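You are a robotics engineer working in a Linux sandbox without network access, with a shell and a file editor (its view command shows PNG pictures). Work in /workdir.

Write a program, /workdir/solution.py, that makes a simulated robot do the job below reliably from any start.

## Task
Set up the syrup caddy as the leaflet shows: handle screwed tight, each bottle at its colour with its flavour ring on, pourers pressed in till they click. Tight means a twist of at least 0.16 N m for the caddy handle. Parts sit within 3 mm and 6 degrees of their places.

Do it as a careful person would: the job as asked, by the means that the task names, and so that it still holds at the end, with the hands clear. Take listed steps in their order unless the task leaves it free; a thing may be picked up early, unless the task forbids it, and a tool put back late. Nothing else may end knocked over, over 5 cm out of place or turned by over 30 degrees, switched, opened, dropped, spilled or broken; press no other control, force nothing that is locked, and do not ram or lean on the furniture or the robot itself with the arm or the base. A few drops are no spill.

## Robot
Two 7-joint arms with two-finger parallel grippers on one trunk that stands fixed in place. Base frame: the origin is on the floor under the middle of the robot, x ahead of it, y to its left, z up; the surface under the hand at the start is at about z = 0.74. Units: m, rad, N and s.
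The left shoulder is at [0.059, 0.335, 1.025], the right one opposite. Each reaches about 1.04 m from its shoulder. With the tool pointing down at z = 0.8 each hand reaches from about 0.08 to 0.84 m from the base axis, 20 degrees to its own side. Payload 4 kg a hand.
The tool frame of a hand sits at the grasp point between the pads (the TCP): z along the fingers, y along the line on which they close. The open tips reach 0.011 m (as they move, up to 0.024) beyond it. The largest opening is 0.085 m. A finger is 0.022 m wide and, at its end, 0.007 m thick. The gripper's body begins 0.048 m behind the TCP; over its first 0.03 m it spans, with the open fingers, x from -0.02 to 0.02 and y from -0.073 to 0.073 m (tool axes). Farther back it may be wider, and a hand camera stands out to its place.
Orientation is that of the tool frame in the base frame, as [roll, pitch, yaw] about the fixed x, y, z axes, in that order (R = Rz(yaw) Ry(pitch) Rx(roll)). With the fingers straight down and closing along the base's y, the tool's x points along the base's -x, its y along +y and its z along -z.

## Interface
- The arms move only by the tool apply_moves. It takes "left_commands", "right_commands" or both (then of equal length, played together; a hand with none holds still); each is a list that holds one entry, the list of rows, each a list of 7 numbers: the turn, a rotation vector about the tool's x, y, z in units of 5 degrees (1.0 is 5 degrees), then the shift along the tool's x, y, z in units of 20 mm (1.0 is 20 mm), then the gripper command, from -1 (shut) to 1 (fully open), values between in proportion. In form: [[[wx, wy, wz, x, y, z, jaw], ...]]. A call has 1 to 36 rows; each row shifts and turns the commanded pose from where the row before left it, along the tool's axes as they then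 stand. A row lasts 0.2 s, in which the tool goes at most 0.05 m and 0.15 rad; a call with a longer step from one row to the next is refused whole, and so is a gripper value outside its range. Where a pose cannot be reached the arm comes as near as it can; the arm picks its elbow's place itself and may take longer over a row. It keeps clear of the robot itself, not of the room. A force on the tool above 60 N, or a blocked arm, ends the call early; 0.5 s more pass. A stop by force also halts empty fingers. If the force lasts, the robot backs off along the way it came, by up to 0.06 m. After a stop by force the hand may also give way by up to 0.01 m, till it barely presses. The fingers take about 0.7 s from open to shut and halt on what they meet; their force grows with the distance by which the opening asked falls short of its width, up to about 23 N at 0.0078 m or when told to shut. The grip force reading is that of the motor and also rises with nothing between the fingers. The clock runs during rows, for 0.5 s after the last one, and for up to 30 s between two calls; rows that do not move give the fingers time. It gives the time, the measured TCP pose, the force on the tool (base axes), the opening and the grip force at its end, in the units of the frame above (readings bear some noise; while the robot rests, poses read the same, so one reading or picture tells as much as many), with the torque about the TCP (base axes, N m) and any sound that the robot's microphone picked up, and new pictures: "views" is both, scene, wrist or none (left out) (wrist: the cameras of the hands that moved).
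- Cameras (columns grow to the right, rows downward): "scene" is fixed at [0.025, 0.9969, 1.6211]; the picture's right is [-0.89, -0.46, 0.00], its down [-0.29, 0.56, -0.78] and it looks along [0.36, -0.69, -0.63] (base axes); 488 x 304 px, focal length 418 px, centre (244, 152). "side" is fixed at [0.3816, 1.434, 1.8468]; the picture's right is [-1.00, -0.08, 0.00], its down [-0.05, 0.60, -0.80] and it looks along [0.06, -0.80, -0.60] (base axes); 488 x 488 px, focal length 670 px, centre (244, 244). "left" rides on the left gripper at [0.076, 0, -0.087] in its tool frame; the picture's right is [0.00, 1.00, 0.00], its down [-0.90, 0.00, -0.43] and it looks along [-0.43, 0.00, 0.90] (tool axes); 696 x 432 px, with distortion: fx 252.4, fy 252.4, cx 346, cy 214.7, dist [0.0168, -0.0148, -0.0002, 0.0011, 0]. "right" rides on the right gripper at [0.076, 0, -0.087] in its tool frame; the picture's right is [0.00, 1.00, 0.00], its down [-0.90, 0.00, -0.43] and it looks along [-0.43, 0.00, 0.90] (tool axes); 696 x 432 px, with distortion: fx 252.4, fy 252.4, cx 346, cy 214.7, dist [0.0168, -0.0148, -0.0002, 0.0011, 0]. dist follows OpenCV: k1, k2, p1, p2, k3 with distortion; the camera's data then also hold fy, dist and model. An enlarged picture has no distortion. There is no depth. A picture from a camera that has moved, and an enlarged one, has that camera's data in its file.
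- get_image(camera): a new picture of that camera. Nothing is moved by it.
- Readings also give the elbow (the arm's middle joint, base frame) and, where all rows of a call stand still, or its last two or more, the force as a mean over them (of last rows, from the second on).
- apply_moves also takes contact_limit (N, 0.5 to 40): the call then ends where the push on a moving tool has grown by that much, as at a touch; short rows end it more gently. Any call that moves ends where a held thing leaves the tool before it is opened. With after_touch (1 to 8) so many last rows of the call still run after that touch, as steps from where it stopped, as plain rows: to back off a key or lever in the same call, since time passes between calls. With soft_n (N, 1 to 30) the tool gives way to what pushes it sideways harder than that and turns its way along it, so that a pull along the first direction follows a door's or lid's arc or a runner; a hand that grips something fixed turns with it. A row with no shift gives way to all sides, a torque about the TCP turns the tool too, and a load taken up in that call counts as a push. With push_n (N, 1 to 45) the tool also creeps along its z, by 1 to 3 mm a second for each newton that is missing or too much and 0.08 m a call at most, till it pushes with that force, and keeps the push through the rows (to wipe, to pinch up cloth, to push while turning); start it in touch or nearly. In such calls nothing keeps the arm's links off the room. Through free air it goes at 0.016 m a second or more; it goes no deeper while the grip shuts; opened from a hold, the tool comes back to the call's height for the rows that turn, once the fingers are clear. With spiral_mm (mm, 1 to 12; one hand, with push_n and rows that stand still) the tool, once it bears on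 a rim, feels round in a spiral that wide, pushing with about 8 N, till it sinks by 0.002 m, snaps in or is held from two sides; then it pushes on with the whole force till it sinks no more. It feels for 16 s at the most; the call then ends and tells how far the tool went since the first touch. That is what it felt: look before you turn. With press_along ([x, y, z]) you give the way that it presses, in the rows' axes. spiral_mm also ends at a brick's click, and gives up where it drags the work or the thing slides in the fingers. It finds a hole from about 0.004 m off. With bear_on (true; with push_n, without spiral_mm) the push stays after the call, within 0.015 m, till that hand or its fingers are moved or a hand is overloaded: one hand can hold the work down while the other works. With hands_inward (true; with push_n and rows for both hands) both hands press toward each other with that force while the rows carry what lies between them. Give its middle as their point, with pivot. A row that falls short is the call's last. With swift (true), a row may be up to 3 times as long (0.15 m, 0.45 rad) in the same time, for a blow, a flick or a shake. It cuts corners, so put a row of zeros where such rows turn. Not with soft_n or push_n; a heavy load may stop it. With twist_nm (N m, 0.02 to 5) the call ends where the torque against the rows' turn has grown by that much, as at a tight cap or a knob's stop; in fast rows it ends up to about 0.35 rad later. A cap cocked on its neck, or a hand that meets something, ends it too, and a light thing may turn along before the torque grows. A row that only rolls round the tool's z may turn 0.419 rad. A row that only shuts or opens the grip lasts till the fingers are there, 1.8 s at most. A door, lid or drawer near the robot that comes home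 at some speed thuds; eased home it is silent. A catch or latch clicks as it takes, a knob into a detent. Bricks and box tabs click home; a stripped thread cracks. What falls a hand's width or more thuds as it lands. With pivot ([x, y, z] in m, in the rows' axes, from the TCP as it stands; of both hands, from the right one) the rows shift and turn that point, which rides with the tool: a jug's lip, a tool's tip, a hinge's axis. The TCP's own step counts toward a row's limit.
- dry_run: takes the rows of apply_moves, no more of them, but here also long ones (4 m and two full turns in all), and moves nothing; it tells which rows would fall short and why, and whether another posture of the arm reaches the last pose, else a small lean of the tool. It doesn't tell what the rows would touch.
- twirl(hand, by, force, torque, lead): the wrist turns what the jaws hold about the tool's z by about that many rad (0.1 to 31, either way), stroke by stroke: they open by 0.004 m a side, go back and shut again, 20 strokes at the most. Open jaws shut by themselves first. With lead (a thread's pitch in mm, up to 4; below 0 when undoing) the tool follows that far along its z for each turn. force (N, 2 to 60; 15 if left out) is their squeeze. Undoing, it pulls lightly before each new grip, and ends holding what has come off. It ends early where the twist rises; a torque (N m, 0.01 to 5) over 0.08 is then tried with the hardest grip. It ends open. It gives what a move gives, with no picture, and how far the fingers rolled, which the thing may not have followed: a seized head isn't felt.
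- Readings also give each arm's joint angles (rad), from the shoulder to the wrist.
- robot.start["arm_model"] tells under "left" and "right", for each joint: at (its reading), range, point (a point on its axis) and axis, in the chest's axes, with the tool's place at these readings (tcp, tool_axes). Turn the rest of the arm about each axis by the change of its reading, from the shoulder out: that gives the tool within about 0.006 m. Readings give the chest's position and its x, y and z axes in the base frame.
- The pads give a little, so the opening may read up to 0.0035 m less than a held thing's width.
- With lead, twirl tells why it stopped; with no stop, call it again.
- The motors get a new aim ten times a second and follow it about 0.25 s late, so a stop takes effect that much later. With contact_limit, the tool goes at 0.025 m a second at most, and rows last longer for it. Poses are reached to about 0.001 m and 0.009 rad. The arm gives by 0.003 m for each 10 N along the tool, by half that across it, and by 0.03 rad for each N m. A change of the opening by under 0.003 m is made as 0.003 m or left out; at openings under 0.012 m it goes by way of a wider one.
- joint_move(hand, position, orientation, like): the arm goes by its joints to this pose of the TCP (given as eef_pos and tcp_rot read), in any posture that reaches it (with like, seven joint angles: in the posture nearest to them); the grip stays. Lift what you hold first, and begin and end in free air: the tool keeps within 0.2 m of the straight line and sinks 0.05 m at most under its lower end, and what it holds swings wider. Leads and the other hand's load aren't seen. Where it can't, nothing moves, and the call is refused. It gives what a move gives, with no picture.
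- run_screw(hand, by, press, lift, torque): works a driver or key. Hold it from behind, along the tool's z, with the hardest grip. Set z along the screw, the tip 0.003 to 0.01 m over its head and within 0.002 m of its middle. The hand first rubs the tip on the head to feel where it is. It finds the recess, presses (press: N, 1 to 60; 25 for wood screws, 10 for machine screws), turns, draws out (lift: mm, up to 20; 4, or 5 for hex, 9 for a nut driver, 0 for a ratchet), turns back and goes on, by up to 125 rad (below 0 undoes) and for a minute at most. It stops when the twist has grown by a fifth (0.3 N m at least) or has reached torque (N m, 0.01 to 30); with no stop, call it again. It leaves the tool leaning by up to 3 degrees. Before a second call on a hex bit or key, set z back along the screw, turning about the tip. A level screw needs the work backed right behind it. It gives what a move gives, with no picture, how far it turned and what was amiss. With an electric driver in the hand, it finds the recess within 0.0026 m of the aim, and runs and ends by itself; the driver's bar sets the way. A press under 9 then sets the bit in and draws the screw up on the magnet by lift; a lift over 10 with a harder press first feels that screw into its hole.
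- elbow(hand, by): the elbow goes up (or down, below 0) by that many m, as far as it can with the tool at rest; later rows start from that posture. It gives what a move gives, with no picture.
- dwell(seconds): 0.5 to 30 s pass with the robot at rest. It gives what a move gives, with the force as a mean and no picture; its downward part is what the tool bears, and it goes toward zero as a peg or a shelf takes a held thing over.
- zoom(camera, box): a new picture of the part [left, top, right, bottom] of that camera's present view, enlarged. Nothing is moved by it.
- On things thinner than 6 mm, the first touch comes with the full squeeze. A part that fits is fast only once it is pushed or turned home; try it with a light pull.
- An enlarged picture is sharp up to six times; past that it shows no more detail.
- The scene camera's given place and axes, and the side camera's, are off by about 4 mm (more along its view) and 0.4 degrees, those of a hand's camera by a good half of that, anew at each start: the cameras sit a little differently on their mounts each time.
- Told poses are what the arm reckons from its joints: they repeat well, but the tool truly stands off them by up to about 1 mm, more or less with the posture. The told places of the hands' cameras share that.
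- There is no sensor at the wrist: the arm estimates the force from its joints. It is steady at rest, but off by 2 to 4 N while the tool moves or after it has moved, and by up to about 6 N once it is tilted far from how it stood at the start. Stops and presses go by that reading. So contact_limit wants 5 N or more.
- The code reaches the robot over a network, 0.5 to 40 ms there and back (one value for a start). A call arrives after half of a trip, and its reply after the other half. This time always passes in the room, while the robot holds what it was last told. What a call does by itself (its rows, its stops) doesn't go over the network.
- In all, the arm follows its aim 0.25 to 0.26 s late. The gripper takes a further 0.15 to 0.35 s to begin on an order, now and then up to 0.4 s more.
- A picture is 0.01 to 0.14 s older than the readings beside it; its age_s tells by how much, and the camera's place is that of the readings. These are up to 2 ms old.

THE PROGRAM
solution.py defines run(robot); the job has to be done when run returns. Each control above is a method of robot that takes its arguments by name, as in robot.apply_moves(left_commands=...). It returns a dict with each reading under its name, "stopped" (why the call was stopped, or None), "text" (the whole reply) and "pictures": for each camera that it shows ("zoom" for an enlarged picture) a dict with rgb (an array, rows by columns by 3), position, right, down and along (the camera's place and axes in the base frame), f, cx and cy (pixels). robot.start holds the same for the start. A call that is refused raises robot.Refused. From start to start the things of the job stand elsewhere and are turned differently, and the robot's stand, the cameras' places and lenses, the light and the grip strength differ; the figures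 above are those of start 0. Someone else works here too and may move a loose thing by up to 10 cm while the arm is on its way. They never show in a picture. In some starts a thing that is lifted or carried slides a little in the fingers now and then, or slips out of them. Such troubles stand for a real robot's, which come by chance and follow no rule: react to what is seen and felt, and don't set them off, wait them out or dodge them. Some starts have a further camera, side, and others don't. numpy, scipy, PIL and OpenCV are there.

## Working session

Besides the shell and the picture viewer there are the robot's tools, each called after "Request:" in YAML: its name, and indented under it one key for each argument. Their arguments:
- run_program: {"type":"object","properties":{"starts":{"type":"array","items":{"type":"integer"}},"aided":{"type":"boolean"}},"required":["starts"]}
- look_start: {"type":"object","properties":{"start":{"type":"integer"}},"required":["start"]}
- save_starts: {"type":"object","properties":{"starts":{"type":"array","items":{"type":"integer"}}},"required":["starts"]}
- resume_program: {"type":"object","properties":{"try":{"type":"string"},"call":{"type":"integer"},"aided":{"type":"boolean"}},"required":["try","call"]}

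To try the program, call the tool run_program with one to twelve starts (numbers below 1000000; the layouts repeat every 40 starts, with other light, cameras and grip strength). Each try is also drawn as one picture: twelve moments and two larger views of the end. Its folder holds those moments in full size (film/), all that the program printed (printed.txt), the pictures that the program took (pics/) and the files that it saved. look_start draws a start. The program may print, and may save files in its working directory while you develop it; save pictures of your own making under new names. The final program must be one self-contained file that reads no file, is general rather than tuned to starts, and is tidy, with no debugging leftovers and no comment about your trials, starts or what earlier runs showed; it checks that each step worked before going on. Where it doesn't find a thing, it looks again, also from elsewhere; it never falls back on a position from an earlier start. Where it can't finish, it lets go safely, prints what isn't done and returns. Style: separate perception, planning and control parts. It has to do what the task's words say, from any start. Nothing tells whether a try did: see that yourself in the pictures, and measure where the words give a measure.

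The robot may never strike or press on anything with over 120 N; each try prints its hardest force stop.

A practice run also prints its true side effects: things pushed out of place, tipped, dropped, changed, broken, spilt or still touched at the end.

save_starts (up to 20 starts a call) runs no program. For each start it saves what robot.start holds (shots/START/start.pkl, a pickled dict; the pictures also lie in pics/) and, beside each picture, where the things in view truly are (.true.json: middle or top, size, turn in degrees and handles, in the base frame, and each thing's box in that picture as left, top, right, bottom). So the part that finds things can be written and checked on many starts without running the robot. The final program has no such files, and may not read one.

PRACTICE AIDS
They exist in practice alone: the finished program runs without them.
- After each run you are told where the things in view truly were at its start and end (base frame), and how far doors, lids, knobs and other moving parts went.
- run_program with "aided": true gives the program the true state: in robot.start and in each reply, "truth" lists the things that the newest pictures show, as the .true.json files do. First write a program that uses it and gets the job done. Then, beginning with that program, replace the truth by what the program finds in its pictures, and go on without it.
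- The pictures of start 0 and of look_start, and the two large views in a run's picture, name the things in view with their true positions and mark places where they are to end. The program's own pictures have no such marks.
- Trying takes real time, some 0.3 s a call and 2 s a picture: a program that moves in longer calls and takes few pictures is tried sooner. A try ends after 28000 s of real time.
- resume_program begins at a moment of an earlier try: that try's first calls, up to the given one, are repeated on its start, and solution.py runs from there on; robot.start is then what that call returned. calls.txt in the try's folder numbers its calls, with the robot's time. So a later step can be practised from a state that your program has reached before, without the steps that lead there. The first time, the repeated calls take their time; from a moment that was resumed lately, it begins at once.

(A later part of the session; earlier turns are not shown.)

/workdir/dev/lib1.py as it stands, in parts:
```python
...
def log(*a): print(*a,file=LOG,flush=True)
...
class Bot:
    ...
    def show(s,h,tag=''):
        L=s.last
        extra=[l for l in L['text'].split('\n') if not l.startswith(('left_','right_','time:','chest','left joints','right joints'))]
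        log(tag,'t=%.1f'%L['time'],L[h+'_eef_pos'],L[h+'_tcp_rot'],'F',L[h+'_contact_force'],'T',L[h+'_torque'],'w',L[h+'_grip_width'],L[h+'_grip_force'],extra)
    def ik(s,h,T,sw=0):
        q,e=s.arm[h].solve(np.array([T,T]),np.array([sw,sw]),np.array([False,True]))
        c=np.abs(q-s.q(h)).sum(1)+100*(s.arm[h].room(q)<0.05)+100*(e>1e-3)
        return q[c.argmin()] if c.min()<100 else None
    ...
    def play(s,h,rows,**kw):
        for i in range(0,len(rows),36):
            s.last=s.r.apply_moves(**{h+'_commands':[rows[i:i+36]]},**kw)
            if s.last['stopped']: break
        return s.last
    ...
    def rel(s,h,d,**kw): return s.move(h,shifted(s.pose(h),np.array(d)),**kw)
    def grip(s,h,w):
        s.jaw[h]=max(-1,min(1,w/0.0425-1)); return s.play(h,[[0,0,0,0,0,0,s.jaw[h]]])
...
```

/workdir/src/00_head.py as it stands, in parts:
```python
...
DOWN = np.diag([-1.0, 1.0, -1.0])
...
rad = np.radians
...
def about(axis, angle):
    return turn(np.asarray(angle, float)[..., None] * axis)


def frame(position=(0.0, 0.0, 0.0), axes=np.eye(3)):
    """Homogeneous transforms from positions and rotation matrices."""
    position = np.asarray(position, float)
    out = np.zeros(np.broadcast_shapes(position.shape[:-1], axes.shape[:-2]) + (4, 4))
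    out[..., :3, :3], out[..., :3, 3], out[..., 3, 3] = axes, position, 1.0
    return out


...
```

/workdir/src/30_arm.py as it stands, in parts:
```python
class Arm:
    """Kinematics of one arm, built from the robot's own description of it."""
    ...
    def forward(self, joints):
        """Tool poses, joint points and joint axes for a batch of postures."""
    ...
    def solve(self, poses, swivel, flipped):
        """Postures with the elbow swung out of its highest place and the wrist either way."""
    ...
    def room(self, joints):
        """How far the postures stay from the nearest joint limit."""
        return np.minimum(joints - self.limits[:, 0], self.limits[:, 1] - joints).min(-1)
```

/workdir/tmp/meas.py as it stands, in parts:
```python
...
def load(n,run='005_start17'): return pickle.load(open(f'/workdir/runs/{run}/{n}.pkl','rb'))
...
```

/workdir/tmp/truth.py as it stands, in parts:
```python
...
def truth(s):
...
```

```bash
cd /workdir; ls; cat src/00_head.py src/30_arm.py
```

```text
dev
pics
runs
shots
solution.py
src
start0
tmp
"""Set up the syrup caddy: handle, bottles, flavour rings, pourers."""
import itertools
from dataclasses import dataclass, field

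import cv2
import numpy as np
from scipy.spatial.transform import Rotation


# ======================================================================================
# Geometry
# ======================================================================================

X, Y, Z = np.eye(3)
DOWN = np.diag([-1.0, 1.0, -1.0])
TABLE_Z = 0.74
rad = np.radians


def unit(v):
    v = np.asarray(v, float)
    return v / np.maximum(np.linalg.norm(v, axis=-1, keepdims=True), 1e-12)


def turn(vector):
    """Rotation matrices for rotation vectors of any leading shape."""
    vector = np.asarray(vector, float)
    return Rotation.from_rotvec(vector.reshape(-1, 3)).as_matrix().reshape(vector.shape + (3,))


def turn_vector(matrix):
    return Rotation.from_matrix(matrix.reshape(-1, 3, 3)).as_rotvec().reshape(matrix.shape[:-1])


def about(axis, angle):
    return turn(np.asarray(angle, float)[..., None] * axis)


def frame(position=(0.0, 0.0, 0.0), axes=np.eye(3)):
    """Homogeneous transforms from positions and rotation matrices."""
    position = np.asarray(position, float)
    out = np.zeros(np.broadcast_shapes(position.shape[:-1], axes.shape[:-2]) + (4, 4))
    out[..., :3, :3], out[..., :3, 3], out[..., 3, 3] = axes, position, 1.0
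    return out


def inverse(pose):
    axes = np.swapaxes(pose[..., :3, :3], -1, -2)
    return frame(-(axes @ pose[..., :3, 3:])[..., 0], axes)


def place(pose, points):
    """Points given in a frame, in that frame's parent."""
    points = np.asarray(points, float)
    if points.ndim == 1:
        return pose[..., :3, :3] @ points + pose[..., :3, 3]
    return points @ np.swapaxes(pose[..., :3, :3], -1, -2) + pose[..., None, :3, 3]


def shifted(pose, offset):
    return frame(pose[..., :3, 3] + offset, pose[..., :3, :3])


def swing_to(start, end):
    """The shortest rotation that takes one direction to another."""
    axis = np.cross(start, end)
    return turn(unit(axis) * np.arctan2(np.linalg.norm(axis), np.dot(start, end)))


def wrapped(angle):
    return (angle + np.pi) % (2 * np.pi) - np.pi


def tilt_of(pose):
    return np.arccos(np.clip(pose[..., 2, 2], -1.0, 1.0))


def heading_of(vector):
    return np.arctan2(vector[..., 1], vector[..., 0])


def gap(a, b):
    """Distance and angle between two poses."""
    angle = np.linalg.norm(turn_vector(a[:3, :3].T @ b[:3, :3]))
    return np.linalg.norm(a[:3, 3] - b[:3, 3]), angle


class Arm:
    """Kinematics of one arm, built from the robot's own description of it."""

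    def __init__(self, model, chest):
        self.limits = np.array(model["range"])
        self.at = np.array(model["at"])
        self.points = place(chest, np.array(model["point"]))
        self.axes = unit(np.array(model["axis"])) @ chest[:3, :3].T
        self.tool = chest @ frame(model["tcp"], np.array(model["tool_axes"]).T)
        tool, points, axes = (part[0] for part in self.forward(np.zeros((1, 7))))
        self.signs = np.sign(axes[:, 1] + axes[:, 2])
        self.shoulder = np.r_[points[0, :2], points[1, 2]]
        self.lengths = np.diff([points[1, 2], points[3, 2], points[5, 2], tool[2, 3]])
        self.stretched_axes = tool[:3, :3]

    def forward(self, joints):
        """Tool poses, joint points and joint axes for a batch of postures."""
        moved = np.broadcast_to(np.eye(4), (len(joints), 4, 4))
        points, axes = [], []
        for point, axis, angle in zip(self.points, self.axes, (joints - self.at).T):
            points.append(place(moved, point))
            axes.append(moved[:, :3, :3] @ axis)
            spin = about(axis, angle)
            moved = moved @ frame(point - spin @ point, spin)
        return moved @ self.tool, np.stack(points, 1), np.stack(axes, 1)

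    def follow(self, joints, poses, steps=3):
        """The postures nearest to the given ones that reach the poses, and the miss in m."""
        for _ in range(steps):
            tool, points, axes = self.forward(joints)
            twist = turn_vector(poses[:, :3, :3] @ np.swapaxes(tool[:, :3, :3], 1, 2))
            error = np.c_[poses[:, :3, 3] - tool[:, :3, 3], twist]
            jacobian = np.concatenate([np.cross(axes, tool[:, None, :3, 3] - points), axes], 2)
            normal = np.swapaxes(jacobian, 1, 2) @ jacobian + 1e-4 * np.eye(6)
            joints = joints + np.clip(jacobian @ np.linalg.solve(normal, error[..., None]), -0.4, 0.4)[..., 0]
        return joints, np.linalg.norm(poses[:, :3, 3] - self.forward(joints)[0][:, :3, 3], axis=1)

    def solve(self, poses, swivel, flipped):
        """Postures with the elbow swung out of its highest place and the wrist either way."""
        upper, lower, hand = self.lengths
        line = poses[:, :3, 3] - hand * poses[:, :3, 2] - self.shoulder
        span = np.clip(np.linalg.norm(line, axis=1, keepdims=True), 0.2, upper + lower - 1e-3)
        line = unit(line)
        up = unit(Z - line * line[:, 2:])
        along = (upper**2 - lower**2 + span**2) / (2 * span)
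        out = np.cos(swivel)[:, None] * up + np.sin(swivel)[:, None] * np.cross(line, up)
        elbow = along * line + np.sqrt(upper**2 - along**2) * out
        angles, axes = [], np.eye(3)
        for link in (unit(elbow), unit(span * line - elbow), poses[:, :3, 2]):
            local = (link[:, None] @ axes)[:, 0]
            angles += [heading_of(local), np.arccos(np.clip(local[:, 2], -1, 1))]
            axes = axes @ about(Z, angles[-2]) @ about(Y, angles[-1])
        rest = np.swapaxes(axes, 1, 2) @ poses[:, :3, :3] @ self.stretched_axes.T
        joints = np.stack(angles + [heading_of(rest[:, :, 0])], 1)
        joints[flipped] = joints[flipped] * [1, 1, 1, 1, 1, -1, 1] + [0, 0, 0, 0, np.pi, 0, np.pi]
        return self.follow(wrapped(joints * self.signs), poses)

    def room(self, joints):
        """How far the postures stay from the nearest joint limit."""
        return np.minimum(joints - self.limits[:, 0], self.limits[:, 1] - joints).min(-1)
```

```bash
cd /workdir; cat dev/lib1.py; cat tmp/truth.py; sed -n '/^def run/,$p' solution.py
```

```text
import pickle, time
LOG=open('log.txt','w')
def log(*a): print(*a,file=LOG,flush=True)
np.set_printoptions(precision=4,suppress=True,linewidth=200)
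CAMP=np.array([0.076,0,-0.087]); CAMZ=np.array([-.4289,0,.9033])
class Bot:
    def __init__(s,robot):
        s.r=robot; s.last=robot.start; s.jaw={'left':1.,'right':1.}; s.recs=[]
        st=robot.start; ch=frame(st['chest position'],np.array(st['chest axes']).T)
        s.arm={h:Arm(st['arm_model'][h],ch) for h in('left','right')}
    def pose(s,h): return frame(s.last[h+'_eef_pos'],Rotation.from_euler('xyz',s.last[h+'_tcp_rot']).as_matrix())
    def q(s,h): return np.array(s.last[h+'_joint angles'])
    def show(s,h,tag=''):
        L=s.last
        extra=[l for l in L['text'].split('\n') if not l.startswith(('left_','right_','time:','chest','left joints','right joints'))]
        log(tag,'t=%.1f'%L['time'],L[h+'_eef_pos'],L[h+'_tcp_rot'],'F',L[h+'_contact_force'],'T',L[h+'_torque'],'w',L[h+'_grip_width'],L[h+'_grip_force'],extra)
    def ik(s,h,T,sw=0):
        q,e=s.arm[h].solve(np.array([T,T]),np.array([sw,sw]),np.array([False,True]))
        c=np.abs(q-s.q(h)).sum(1)+100*(s.arm[h].room(q)<0.05)+100*(e>1e-3)
        return q[c.argmin()] if c.min()<100 else None
    def go(s,h,T,sw=0,quiet=False):
        q=s.ik(h,T,sw)
        if q is None: log('noik',h,T[:3,3]); return False
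        t=s.last['time']; q0=s.q(h)
        try: s.last=s.r.joint_move(hand=h,position=[float(v) for v in T[:3,3]],orientation=[float(v) for v in Rotation.from_matrix(T[:3,:3]).as_euler('xyz')],like=[float(v) for v in q])
        except s.r.Refused as e: log('refused',h,T[:3,3],e); return False
        if not quiet: log('go',h,'dt %.1f'%(s.last['time']-t),'dq %.2f'%np.abs(q-q0).max(),'qerr',s.q(h)-q,'err %.4f %.4f'%gap(s.pose(h),T),s.last['stopped'])
        return True
    def rows(s,h,T,step=0.04,trn=0.12):
        A=s.pose(h); w=turn_vector(A[:3,:3].T@T[:3,:3]); d=T[:3,3]-A[:3,3]
        n=max(1,int(np.ceil(max(np.linalg.norm(d)/step,np.linalg.norm(w)/trn))))
        return [[float(v) for v in list(w/n/rad(5))+list((A[:3,:3]@turn(w*i/n)).T@d/n/0.02)+[s.jaw[h]]] for i in range(n)]
    def play(s,h,rows,**kw):
        for i in range(0,len(rows),36):
            s.last=s.r.apply_moves(**{h+'_commands':[rows[i:i+36]]},**kw)
            if s.last['stopped']: break
        return s.last
    def move(s,h,T,step=0.04,trn=0.12,**kw): return s.play(h,s.rows(h,T,step,trn),**kw)
    def fine(s,h,T,**kw):
        s.move(h,T,**kw)
        for i in range(2):
            if gap(s.pose(h),T)[0]>0.0004: s.move(h,T)
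    def rel(s,h,d,**kw): return s.move(h,shifted(s.pose(h),np.array(d)),**kw)
    def grip(s,h,w):
        s.jaw[h]=max(-1,min(1,w/0.0425-1)); return s.play(h,[[0,0,0,0,0,0,s.jaw[h]]])
    def pic(s,cam,name,box=None):
        r=s.r.get_image(camera=cam) if box is None else s.r.zoom(camera=cam,box=box)
        p=dict(r['pictures'][cam if box is None else 'zoom']); p.update(name=name,hand=cam,truth=r.get('truth'),state={k:v for k,v in s.last.items() if k not in('pictures','truth','text','arm_model')})
        s.recs.append(p); return p
    def zoomat(s,cam,P,half,name):
        T=s.pose(cam)@frame(CAMP,np.array([[0,1,0],[-.9033,0,-.4289],[-.4289,0,.9033]]).T)
        v=place(inverse(T),np.array(P)); u=346+252.4*v[0]/v[2]; w=214.7+252.4*v[1]/v[2]; hp=max(36,half*252.4/v[2])
        return s.pic(cam,name,[int(u-hp*1.61),int(w-hp),int(u+hp*1.61),int(w+hp)])
    def save(s): pickle.dump(s.recs,open('recs.pkl','wb'))
def tool(p,lean=0,az=0,roll=0):
    return frame(p,about(Z,rad(az))@about(Y,-rad(lean))@DOWN@about(Z,rad(roll)))
def lookpose(P,dist,tilt,az):
    T=tool([0,0,0],tilt-25.4,az); return shifted(T,np.array(P)-T[:3,:3]@(CAMZ*dist+CAMP))
import json,glob,pickle
def truth(s):
    out={}
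    res=[]
    for f in sorted(glob.glob(f'/workdir/shots/{s}/pics/*.true.json')):
        for t in json.load(open(f))['things']:
            k=(t['name'],tuple(t['centre']) if 'centre' in t else None)
            if k not in out:
                out[k]=t
    return sorted(out.values(),key=lambda t:t['name'])
if __name__=='__main__':
    for s in range(40):
        d=pickle.load(open(f'/workdir/shots/{s}/start.pkl','rb'))
        print('==',s,list(d['pictures']),d['left_eef_pos'],d['right_eef_pos'],d['chest position'])
        for t in truth(s):
            print('   %-22s'%t['name'],t['centre'],t['size'],t['yaw'],t['tilt'],t['foot_top_z'],{k:v for k,v in t.items() if k not in('name','centre','size','yaw','tilt','foot_top_z','box')} or '')
def run(robot):
    b=Bot(robot); T=robot.start['truth']
    C=np.array([t for t in T if t['name']=='syrup caddy'][0]['centre']); cx,cy=C[:2]
    for h in('left','right'):
        p=dict(robot.start['pictures'][h]); p.update(name='start',hand=h,truth=T,state={k:v for k,v in b.last.items() if k not in('pictures','truth','text')}); b.recs.append(p)
    b.go('left',tool([0.42,0.30,1.05],5)); b.pic('left','survey'); b.pic('left','fingers',[190,230,510,428])
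    b.go('right',tool([0.42,-0.16,1.05],5)); b.pic('right','survey'); b.pic('right','fingers',[190,230,510,428])
    b.go('right',tool([cx+0.02,cy-0.42,1.0],8)); b.pic('right','survey')
    b.go('left',tool([cx-0.02,cy+0.14,1.02],5)); b.pic('left','survey')
    b.go('left',tool([cx-0.04,cy+0.44,1.02],5)); b.pic('left','survey')
    b.go('right',tool([cx+0.03,cy-0.16,1.0],10)); b.pic('right','survey')
    for t in T:
        n=t['name']; P=np.array(t['centre'])
        if n=='pourer' or ('ring' in n and (t['tilt']>5 or 'lemon' in n)):
            az=np.degrees(heading_of(P-[0.06,-0.33,0]))
            if b.go('right',lookpose(P,0.26,40,az),quiet=True): b.zoomat('right',P,0.06,n)
    b.go('right',tool([0.40,-0.25,1.05]))
    for t in T:
        n=t['name']; P=np.array(t['centre'])
        if 'handle' in n or ('syrup bottle' in n and (t['tilt']>5 or 'lemon' in n)):
            az=np.degrees(heading_of(P-[0.06,0.33,0]))
            if b.go('left',lookpose(P,0.34,32,az),quiet=True): b.zoomat('left',P,0.09,n)
    b.save()
```

View /workdir/start0/pics/000_scene.png

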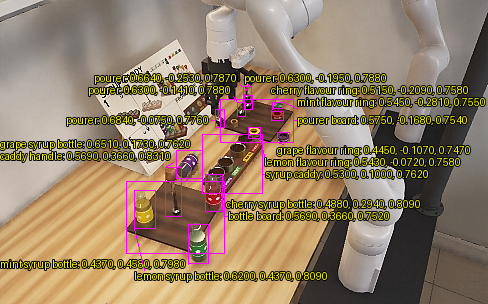

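```bash
cd /workdir; ls runs runs/008_start2; cat runs/008_start2/log.txt; python3 tmp/truth.py | head -40; python3 - <<'E'
import pickle,numpy as np
d=pickle.load(open('shots/2/start.pkl','rb'))
print(d['arm_model']['left']['range'])
print({k:v for k,v in d['pictures']['left'].items() if k!='rgb'})
E
```

```text
runs:
003_start17
004_start17
005_start17
006_start17
007_start17
008_start11
008_start19
008_start2
008_start23
008_start8
008_start9

runs/008_start2:
calls.txt
film
film.png
log.txt
pics
printed.txt
recs.pkl
solution.py
noik left [0.42 0.3  1.05]
go right dt 3.6 dq 1.13 qerr [-0.0189  0.0017 -0.0245 -0.0027  0.0075  0.0022 -0.0103] err 0.0005 0.0024 None
noik right [ 0.55 -0.32  1.  ]
go left dt 1.9 dq 0.50 qerr [-0.0274 -0.0011 -0.0373 -0.0002  0.0138  0.001  -0.0123] err 0.0007 0.0018 None
go left dt 16.7 dq 5.56 qerr [-0.0078  0.0001 -0.0072  0.0003 -0.0016  0.0011  0.004 ] err 0.0004 0.0044 None
go right dt 1.7 dq 0.38 qerr [ 0.0089  0.0029  0.0167 -0.0019 -0.0114 -0.0012  0.0116] err 0.0010 0.0022 None
noik right [ 0.4616 -0.2977  0.8871]
noik right [ 0.4888 -0.1169  0.8921]
noik right [ 0.5643 -0.1115  0.9221]
noik right [ 0.6856 -0.2113  0.8891]
noik right [ 0.6472 -0.2399  0.9101]
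noik right [ 0.6124 -0.3238  0.9101]
go right dt 2.1 dq 0.45 qerr [ 0.0019 -0.0017  0.0052  0.0004 -0.0018 -0.0002  0.0071] err 0.0005 0.0041 None
noik left [0.5395 0.2261 0.9726]
noik left [0.2956 0.4697 0.9726]
noik left [0.5094 0.4262 1.0196]
noik left [0.2916 0.2922 0.9726]
noik left [0.4577 0.3656 1.0416]
== 0 ['scene', 'right', 'left', 'side'] [0.5149, 0.1735, 1.0215] [0.5003, -0.2124, 1.0566] [0.0001, -0.0001, 1.0249]
   bottle board           [0.569, 0.366, 0.752] [0.21, 0.2, 0.025] -84.0 0 [0.74, 0.765] 
   caddy handle           [0.569, 0.366, 0.831] [0.032, 0.032, 0.16] -84.0 0 [0.751, 0.911] 
   cherry flavour ring    [0.515, -0.209, 0.758] [0.041, 0.041, 0.015] 96.0 0 [0.751, 0.766] 
   cherry syrup bottle    [0.488, 0.294, 0.809] [0.044, 0.044, 0.116] 33.0 0 [0.751, 0.867] 
   grape flavour ring     [0.445, -0.107, 0.747] [0.041, 0.041, 0.015] 112.0 0 [0.74, 0.755] 
   grape syrup bottle     [0.651, 0.173, 0.762] [0.044, 0.044, 0.116] 4.0 90 [0.731, 0.793] 
   lemon flavour ring     [0.543, -0.072, 0.758] [0.041, 0.041, 0.015] 86.0 0 [0.751, 0.766] 
   lemon syrup bottle     [0.62, 0.437, 0.809] [0.044, 0.044, 0.116] -84.0 0 [0.751, 0.867] 
   mint flavour ring      [0.545, -0.281, 0.755] [0.041, 0.041, 0.015] 24.0 24 [0.737, 0.773] 
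   mint syrup bottle      [0.437, 0.458, 0.798] [0.044, 0.044, 0.116] 122.0 0 [0.74, 0.856] 
   pourer                 [0.684, -0.075, 0.776] [0.03, 0.03, 0.072] -61.0 0 [0.74, 0.812] 
   pourer                 [0.63, -0.141, 0.788] [0.03, 0.03, 0.072] -90.0 0 [0.752, 0.824] 
   pourer                 [0.63, -0.195, 0.788] [0.03, 0.03, 0.072] -90.0 0 [0.752, 0.824] 
   pourer                 [0.664, -0.253, 0.787] [0.03, 0.03, 0.072] 171.0 0 [0.751, 0.823] 
   pourer board           [0.575, -0.168, 0.754] [0.21, 0.2, 0.029] -90.0 0 [0.74, 0.769] 
   syrup caddy            [0.53, 0.1, 0.762] [0.252, 0.086, 0.044] -90.0 0 [0.74, 0.784] 
== 1 ['scene', 'right', 'left', 'side'] [0.4706, 0.2719, 1.0909] [0.4491, -0.0996, 1.0449] [-0.0001, -0.0, 1.0248]
   bottle board           [0.679, 0.423, 0.752] [0.21, 0.2, 0.025] -89.0 0 [0.74, 0.765] 
   caddy handle           [0.679, 0.423, 0.831] [0.032, 0.032, 0.16] -89.0 0 [0.751, 0.911] 
   cherry flavour ring    [0.594, -0.107, 0.758] [0.041, 0.041, 0.015] -173.0 0 [0.751, 0.766] 
   cherry syrup bottle    [0.535, 0.379, 0.798] [0.044, 0.044, 0.116] 116.0 0 [0.74, 0.856] 
   grape flavour ring     [0.517, -0.075, 0.747] [0.041, 0.041, 0.015] 30.0 0 [0.74, 0.755] 
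   grape syrup bottle     [0.747, 0.33, 0.809] [0.044, 0.044, 0.116] 9.0 0 [0.751, 0.867] 
   lemon flavour ring     [0.666, -0.028, 0.758] [0.041, 0.041, 0.015] -97.0 0 [0.751, 0.766] 
   lemon syrup bottle     [0.736, 0.49, 0.809] [0.044, 0.044, 0.116] -89.0 0 [0.751, 0.867] 
   mint flavour ring      [0.65, -0.268, 0.747] [0.041, 0.041, 0.015] -105.0 0 [0.74, 0.755] 
   mint syrup bottle      [0.599, 0.47, 0.809] [0.044, 0.044, 0.116] -165.0 0 [0.751, 0.867] 
   pourer                 [0.76, -0.024, 0.787] [0.03, 0.03, 0.072] 66.0 4 [0.75, 0.825] 
   pourer                 [0.736, -0.091, 0.788] [0.03, 0.03, 0.072] -97.0 0 [0.752, 0.824] 
   pourer                 [0.729, -0.145, 0.788] [0.03, 0.03, 0.072] -97.0 0 [0.752, 0.824] 
   pourer                 [0.765, -0.202, 0.787] [0.03, 0.03, 0.072] 53.0 0 [0.751, 0.823] 
   pourer board           [0.678, -0.111, 0.754] [0.21, 0.2, 0.029] -97.0 0 [0.74, 0.769] 
   syrup caddy            [0.63, 0.15, 0.762] [0.252, 0.086, 0.044] -90.0 0 [0.74, 0.784] 
== 2 ['scene', 'right', 'left', 'side'] [0.514, 0.1776, 0.9837] [0.4893, -0.2362, 1.0627] [-0.0001, 0.0001, 1.0247]
   bottle board           [0.552, 0.374, 0.752] [0.21, 0.2, 0.025] -84.0 0 [0.74, 0.765] 
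   caddy handle           [0.552, 0.374, 0.831] [0.032, 0.032, 0.16] -84.0 0 [0.751, 0.911] 
   cherry flavour ring    [0.507, -0.195, 0.758] [0.041, 0.041, 0.015] -88.0 0 [0.751, 0.766] 
   cherry syrup bottle    [0.385, 0.277, 0.762] [0.044, 0.044, 0.116] 94.0 90 [0.732, 0.792] 
   grape flavour ring     [0.505, -0.141, 0.758] [0.041, 0.041, 0.015] -88.0 0 [0.751, 0.766] 
[[-3.05433, 3.05433], [-2.19911, 2.19911], [-3.05433, 3.05433], [0.03491, 2.53073], [-3.05433, 3.05433], [-2.04204, 2.04204], [-3.05433, 3.05433]]
{'position': array([0.4383, 0.1765, 1.0702]), 'right': array([-0.0016,  1.    ,  0.0021]), 'down': array([9.028e-01, 6.000e-04, 4.301e-01]), 'along': array([ 0.4301,  0.0026, -0.9028]), 'f': 252.4, 'cx': 346.0, 'cy': 214.7, 'fy': 252.4, 'dist': array([ 0.0168, -0.0148, -0.0002,  0.0011,  0.    ]), 'model': 'radial', 'age_s': 0.102}Traceback (most recent call last):
  File "/workdir/tmp/truth.py", line 16, in <module>
    print('   %-22s'%t['name'],t['centre'],t['size'],t['yaw'],t['tilt'],t['foot_top_z'],{k:v for k,v in t.items() if k not in('name','centre','size','yaw','tilt','foot_top_z','box')} or '')
    ~~~~~^^^^^^^^^^^^^^^^^^^^^^^^^^^^^^^^^^^^^^^^^^^^^^^^^^^^^^^^^^^^^^^^^^^^^^^^^^^^^^^^^^^^^^^^^^^^^^^^^^^^^^^^^^^^^^^^^^^^^^^^^^^^^^^^^^^^^^^^^^^^^^^^^^^^^^^^^^^^^^^^^^^^^^^^^^^^^^^^^^^^
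BrokenPipeError: [Errno 32] Broken pipe
```

View /workdir/start0/pics/000_left.png

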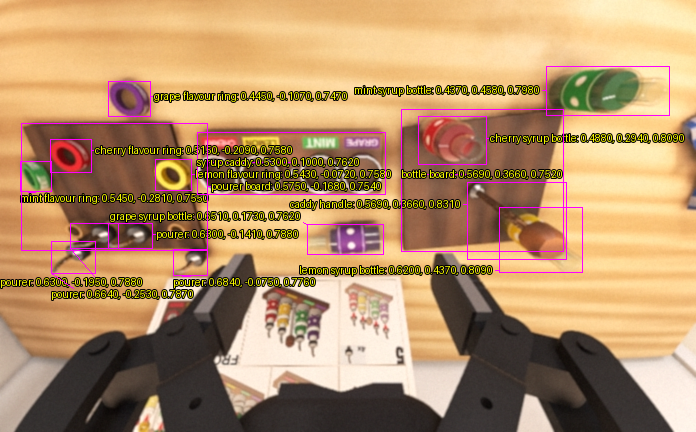

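View /workdir/start0/pics/000_right.png

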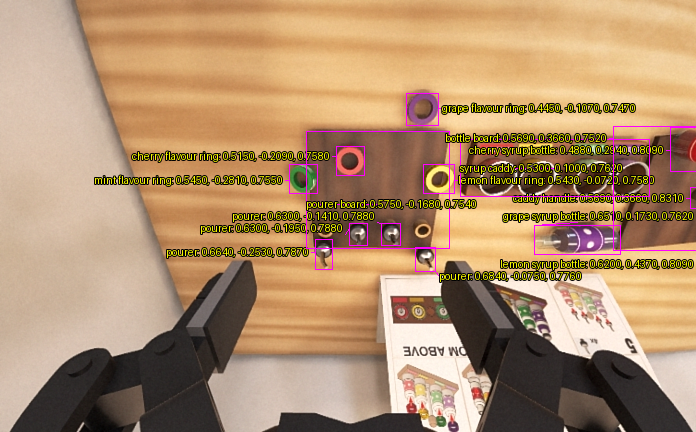

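```bash
cd /workdir; cat > tmp/t1.py <<'E'
exec(open('src/00_head.py').read()+open('src/30_arm.py').read())
import pickle
np.set_printoptions(precision=3,suppress=True,linewidth=200)
st=pickle.load(open('shots/2/start.pkl','rb'))
ch=frame(st['chest position'],np.array(st['chest axes']).T)
A={h:Arm(st['arm_model'][h],ch) for h in('left','right')}
def tool(p,lean=0,az=0,roll=0):
    return frame(p,about(Z,rad(az))@about(Y,-rad(lean))@DOWN@about(Z,rad(roll)))
for h,T in (('left',tool([0.42,0.3,1.05],5)),('right',tool([0.55,-0.32,1.0],8)),('left',tool([0.55,0.1,0.9],0)),('right',tool([0.55,0.1,0.9],0)),('right',tool([0.55,-0.3,0.8],0))):
  for sw in (-40,-20,0,20,40):
    q,e=A[h].solve(np.array([T,T]),rad(np.array([sw,sw])),np.array([False,True]))
    print(h,T[:3,3],sw,q[0],e[0].round(4),A[h].forward(q)[1][0,3], q[1])
print(A['left'].signs)
E
python3 tmp/t1.py
```

```text
left [0.42 0.3  1.05] -40 [-1.003  0.5   -1.609  1.743  0.561  1.37   2.448] 0.0 [0.155 0.502 1.397] [-1.002  0.499 -1.61   1.744 -2.582 -1.37  -0.695]
left [0.42 0.3  1.05] -20 [-0.973  0.294 -1.337  1.744  0.331  1.258  2.708] 0.0 [0.116 0.432 1.429] [-0.972  0.293 -1.338  1.744 -2.81  -1.258 -0.435]
left [0.42 0.3  1.05] 0 [0.088 0.076 0.002 1.771 0.008 1.207 3.053] 0.0 [0.092 0.333 1.444] [ 0.089  0.077  0.001  1.771 -3.134 -1.207 -0.091]
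left [0.42 0.3  1.05] 20 [ 1.308  0.188  1.445  1.8   -0.21   1.237 -2.953] 0.0 [0.093 0.251 1.437] [ 1.308  0.19   1.444  1.799  2.931 -1.237  0.188]
left [0.42 0.3  1.05] 40 [ 1.32   0.445  1.752  1.8   -0.485  1.365 -2.621] 0.0 [0.119 0.153 1.402] [ 1.319  0.446  1.751  1.799  2.656 -1.365  0.519]
right [ 0.55 -0.32  1.  ] -40 [ 0.77   0.588  1.235  1.586 -0.637  1.254 -2.597] 0.0 [ 0.238 -0.171  1.371] [ 0.771  0.589  1.235  1.585  2.504 -1.254  0.543]
right [ 0.55 -0.32  1.  ] -20 [ 0.52   0.425  0.739  1.578 -0.338  1.12  -2.86 ] 0.0 [ 0.218 -0.248  1.406] [ 0.522  0.426  0.739  1.577  2.804 -1.12   0.28 ]
right [ 0.55 -0.32  1.  ] 0 [0.019 0.371 0.001 1.558 0.003 1.073 3.121] 0.0 [ 0.213 -0.332  1.417] [ 0.021  0.371  0.     1.559 -3.138 -1.072 -0.022]
right [ 0.55 -0.32  1.  ] 20 [-0.458  0.468 -0.725  1.539  0.368  1.123  2.81 ] 0.0 [ 0.224 -0.418  1.402] [-0.457  0.468 -0.725  1.541 -2.774 -1.122 -0.333]
right [ 0.55 -0.32  1.  ] 40 [-0.669  0.648 -1.19   1.532  0.687  1.259  2.551] 0.0 [ 0.25  -0.492  1.364] [-0.668  0.647 -1.19   1.534 -2.455 -1.258 -0.592]
left [0.55 0.1  0.9 ] -40 [-0.027  0.869 -0.938  1.352  0.702  1.265  2.198] 0.0 [0.377 0.347 1.3  ] [-0.026  0.869 -0.938  1.353 -2.44  -1.265 -0.945]
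left [0.55 0.1  0.9 ] -20 [ 0.159  0.735 -0.509  1.361  0.368  1.139  2.43 ] 0.0 [0.337 0.292 1.339] [ 0.16   0.735 -0.509  1.361 -2.773 -1.139 -0.713]
left [0.55 0.1  0.9 ] 0 [ 0.437  0.673 -0.     1.375  0.     1.094  2.705] 0.0 [0.3   0.224 1.354] [ 0.438  0.673 -0.     1.374 -3.142 -1.094 -0.438]
left [0.55 0.1  0.9 ] 20 [ 0.725  0.706  0.515  1.389 -0.36   1.14   2.979] 0.0 [0.27  0.152 1.343] [ 0.726  0.706  0.515  1.388  2.782 -1.14  -0.163]
left [0.55 0.1  0.9 ] 40 [ 0.935  0.822  0.958  1.399 -0.679  1.267 -3.071] 0.0 [0.252 0.084 1.307] [ 0.935  0.823  0.958  1.397  2.462 -1.268  0.07 ]
right [0.55 0.1  0.9 ] -40 [ 0.982  1.023  0.802  0.827 -0.663  1.486  2.719] 0.0 [ 0.267 -0.033  1.24 ] [ 0.983  1.023  0.802  0.826  2.478 -1.487 -0.424]
right [0.55 0.1  0.9 ] -20 [ 0.86   0.965  0.409  0.818 -0.338  1.409  2.58 ] 0.0 [ 0.291 -0.07   1.262] [ 0.861  0.965  0.409  0.817  2.804 -1.409 -0.563]
right [0.55 0.1  0.9 ] 0 [ 0.718  0.953  0.     0.806 -0.     1.383  2.423] 0.0 [ 0.322 -0.108  1.268] [ 0.719  0.953  0.     0.806 -3.142 -1.382 -0.719]
right [0.55 0.1  0.9 ] 20 [ 0.583  0.988 -0.407  0.794  0.341  1.408  2.268] 0.0 [ 0.355 -0.142  1.258] [ 0.584  0.988 -0.407  0.796 -2.8   -1.407 -0.875]
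right [0.55 0.1  0.9 ] 40 [ 0.478  1.062 -0.793  0.786  0.675  1.481  2.132] 0.0 [ 0.388 -0.168  1.234] [ 0.479  1.061 -0.793  0.788 -2.467 -1.48  -1.011]
right [ 0.55 -0.3   0.8 ] -40 [ 0.606  0.895  0.933  1.7   -0.842  0.999 -2.502] 0.0 [ 0.337 -0.148  1.284] [ 0.607  0.896  0.933  1.698  2.3   -1.     0.638]
right [ 0.55 -0.3   0.8 ] -20 [ 0.374  0.761  0.506  1.69  -0.477  0.816 -2.795] 0.0 [ 0.335 -0.229  1.327] [ 0.376  0.762  0.506  1.689  2.665 -0.816  0.345]
right [ 0.55 -0.3   0.8 ] 0 [0.058 0.721 0.    1.676 0.    0.745 3.083] 0.0 [ 0.338 -0.319  1.341] [ 0.059  0.721  0.     1.676 -3.142 -0.744 -0.06 ]
right [ 0.55 -0.3   0.8 ] 20 [-0.248  0.79  -0.498  1.662  0.485  0.815  2.678] 0.0 [ 0.346 -0.409  1.323] [-0.247  0.79  -0.497  1.664 -2.657 -0.814 -0.466]
right [ 0.55 -0.3   0.8 ] 40 [-0.458  0.942 -0.909  1.653  0.864  0.996  2.386] 0.0 [ 0.359 -0.486  1.276] [-0.458  0.941 -0.909  1.655 -2.278 -0.995 -0.758]
[-1.  1.  1.  1.  1.  1.  1.]
```

```bash
cd /workdir; cut -c1-200 runs/007_start17/calls.txt | tail -22; tail -12 runs/007_start17/printed.txt | cut -c1-420; python3 - <<'E'
import sys; sys.path.insert(0,'tmp')
from truth import truth
for t in truth(17): print('   %-22s'%t['name'],t['centre'],t['yaw'],t['tilt'],t['foot_top_z'])
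E
sed -n '/^def run/,$p' runs/007_start17/solution.py
```

```text
14 13.9 s get_image
15 14.9 s apply_moves
16 15.6 s apply_moves
17 16.4 s apply_moves
18 18.8 s apply_moves
19 18.9 s get_image
20 80.8 s twirl
21 80.9 s get_image
22 80.9 s get_image
23 148.6 s twirl
24 148.6 s get_image
25 148.6 s get_image
26 160.5 s twirl
27 160.6 s get_image
28 160.6 s get_image
29 173.1 s twirl
30 173.2 s get_image
31 173.2 s get_image
32 173.2 s get_image
33 174.4 s apply_moves
34 175.3 s apply_moves
35 175.4 s get_image
STOP stopped in row 5 (left hand): it sank and bears again, or is held from two sides; the commanded pose is now the measured one
   bottle board           [0.545, 0.305, 0.752] -95.0 0 [0.74, 0.765]
   caddy handle           [0.545, 0.305, 0.831] -95.0 0 [0.751, 0.911]
   cherry flavour ring    [0.484, -0.29, 0.758] -86.0 0 [0.751, 0.766]
   cherry syrup bottle    [0.482, 0.235, 0.809] 91.0 0 [0.751, 0.867]
   grape flavour ring     [0.48, -0.236, 0.758] -86.0 0 [0.751, 0.766]
   grape syrup bottle     [0.619, 0.252, 0.809] -57.0 0 [0.751, 0.867]
   lemon flavour ring     [0.526, -0.178, 0.758] -86.0 0 [0.751, 0.766]
   lemon syrup bottle     [0.609, 0.365, 0.809] -95.0 0 [0.751, 0.867]
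   mint flavour ring      [0.538, -0.34, 0.758] -86.0 0 [0.751, 0.766]
   mint syrup bottle      [0.515, 0.392, 0.809] -86.0 0 [0.751, 0.867]
   pourer                 [0.654, -0.131, 0.776] 7.0 0 [0.74, 0.812]
   pourer                 [0.669, -0.234, 0.776] 140.0 0 [0.74, 0.812]
   pourer                 [0.732, -0.323, 0.776] 72.0 0 [0.74, 0.812]
   pourer                 [0.608, -0.419, 0.776] -59.0 0 [0.74, 0.812]
   pourer board           [0.554, -0.258, 0.754] -86.0 0 [0.74, 0.769]
   syrup caddy            [0.53, 0.0, 0.762] -90.0 0 [0.74, 0.784]
def run(robot):
    b=Bot(robot); h='left'
    b.move('right',[0.42,-0.3,1.05])
    b.move(h,[0.545,0.305,0.99],DOWN,jaw=jaw(0.055))
    fine(b,h,[0.545,0.305,0.905],DOWN); b.show(h,'at')
    b.pic(h,'a0')
    b.grip(h,-1); b.show(h,'grip')
    b.move(h,[0.545,0.305,0.93],DOWN,step=0.005); b.show(h,'lift')
    b.move(h,[0.545,0.305,1.04],DOWN); b.show(h,'lift')
    b.pic(h,'a1')
    b.move(h,[0.536,0.0,1.04],DOWN); b.show(h,'over')
    b.move(h,[0.536,0.0,0.98],DOWN); b.pic(h,'a2'); b.zoomat(h,[0.536,0,0.80],0.05,'a3'); log(tr(b,'caddy handle'))
    fine(b,h,[0.536,0.0,0.929],DOWN); b.show(h,'pre')
    b.play(h,[[0,0,0,0,0,0,-1]]*5,push_n=8,spiral_mm=4); b.show(h,'spiral'); log(tr(b,'caddy handle'))
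    for i in range(4):
        b.last=robot.twirl(hand=h,by=25,force=15,torque=0.2,lead=1.0); b.show(h,'twirl'); log(tr(b,'caddy handle'),tr(b,'syrup caddy'))
        b.jaw[h]=jaw(b.last['left_grip_width'])
    b.pic(h,'a4')
    b.grip(h,jaw(0.06)); b.rel(h,[0,0,0.08])
    b.pic(h,'a5')
```

```bash
cd /workdir; python3 - <<'E'
s=open('dev/lib1.py').read()
s=s.replace("st=robot.start; ch=","st=robot.start if 'arm_model' in robot.start else pickle.load(open('/workdir/shots/17/start.pkl','rb')); ch=")
s=s.replace("""    def ik(s,h,T,sw=0):
        q,e=s.arm[h].solve(np.array([T,T]),np.array([sw,sw]),np.array([False,True]))
        c=np.abs(q-s.q(h)).sum(1)+100*(s.arm[h].room(q)<0.05)+100*(e>1e-3)
""","""    def ik(s,h,T,sw=0):
        sws=rad(np.array([-30,-20,-10,0,10,20,30]*2))
        q,e=s.arm[h].solve(np.array([T]*14),sws,np.arange(14)>6)
        el=s.arm[h].forward(q)[1][:,3]
        c=np.abs(q-s.q(h)).max(1)+0.3*np.abs(q-s.q(h)).sum(1)+100*(s.arm[h].room(q)<0.15)+100*(e>1e-3)+100*(el[:,1]<-0.43)
""")
s+='''
def tr(b,n): return [(t['centre'],t['yaw'],t['tilt']) for t in b.r.get_image(camera='scene').get('truth',[]) if t['name']==n]
'''
open('dev/lib1.py','w').write(s)
E
cat src/00_head.py src/30_arm.py dev/lib1.py > solution.py; cat >> solution.py <<'E'
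def run(robot):
    b=Bot(robot); h='left'
    log(list(robot.start))
    b.last=robot.dwell(seconds=0.5); b.show(h,'start')
    b.grip(h,0); b.show(h,'grip')
    for tq in (0.25,0.35,0.5,0.8,1.2,2.0):
        b.play(h,[[0,0,0,0,0,0,-1]]*8,push_n=15); b.show(h,'push')
        b.play(h,[[0,0,0.3,0,0,0,-1]]*25,push_n=15,twist_nm=tq); b.show(h,'tw %.2f'%tq)
        b.last=robot.dwell(seconds=0.5); b.show(h,'dwell')
        log(tr(b,'syrup caddy'),tr(b,'caddy handle'))
        b.grip(h,0.045); b.show(h,'open')
        b.rel(h,[0,0,0.002])
        b.grip(h,0); b.show(h,'grip')
E
```

```text
(no output)
```

Request:
resume_program:
  try: "007_start17"
  call: 23
  aided: true

```text
start 17: the program ran to its end; ended at 216 s after 50 calls; force stops 0; side effects: syrup handle is still touched; picture: runs/009_start17/film.png
truly, at the start (base frame, m): grape syrup bottle middle [0.619, 0.252, 0.809], turned -57.0 degrees; grape flavour ring middle [0.48, -0.236, 0.758], turned -86.0 degrees; mint syrup bottle middle [0.515, 0.392, 0.809], turned -86.0 degrees; mint flavour ring middle [0.538, -0.34, 0.758], turned -86.0 degrees; lemon syrup bottle middle [0.609, 0.365, 0.809], turned -95.0 degrees; lemon flavour ring middle [0.526, -0.178, 0.758], turned -86.0 degrees; cherry syrup bottle middle [0.482, 0.235, 0.809], turned 91.0 degrees; cherry flavour ring middle [0.484, -0.29, 0.758], turned -86.0 degrees; caddy handle middle [0.545, 0.305, 0.831], turned -95.0 degrees; pourer middle [0.654, -0.131, 0.776], turned 7.0 degrees; pourer middle [0.669, -0.234, 0.776], turned 140.0 degrees; pourer middle [0.732, -0.323, 0.776], turned 72.0 degrees; pourer middle [0.608, -0.419, 0.776], turned -59.0 degrees; bottle board middle [0.545, 0.305, 0.752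], turned -95.0 degrees; syrup caddy middle [0.53, 0.0, 0.762], turned -90.0 degrees; pourer board middle [0.554, -0.258, 0.754], turned -86.0 degrees
truly, at the end (base frame, m): grape syrup bottle middle [0.619, 0.252, 0.809], turned -57.0 degrees; grape flavour ring middle [0.48, -0.236, 0.758], turned -86.0 degrees; mint syrup bottle middle [0.515, 0.392, 0.809], turned -86.0 degrees; mint flavour ring middle [0.538, -0.34, 0.758], turned -86.0 degrees; lemon syrup bottle middle [0.609, 0.365, 0.809], turned -95.0 degrees; lemon flavour ring middle [0.526, -0.178, 0.758], turned -86.0 degrees; cherry syrup bottle middle [0.482, 0.235, 0.809], turned 91.0 degrees; cherry flavour ring middle [0.484, -0.29, 0.758], turned -86.0 degrees; caddy handle middle [0.537, 0.0, 0.84], turned -96.0 degrees; pourer middle [0.654, -0.131, 0.776], turned 7.0 degrees; pourer middle [0.669, -0.234, 0.776], turned 140.0 degrees; pourer middle [0.732, -0.323, 0.776], turned 72.0 degrees; pourer middle [0.608, -0.419, 0.776], turned -59.0 degrees; syrup caddy middle [0.53, 0.0, 0.762], turned -90.0 degrees; pourer board middle [0.554, -0.258, 0.754], turned -86.0 degrees; syrup caddy leaflet middle [0.851, 0.036, 0.873], turned -89.0 degrees
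```

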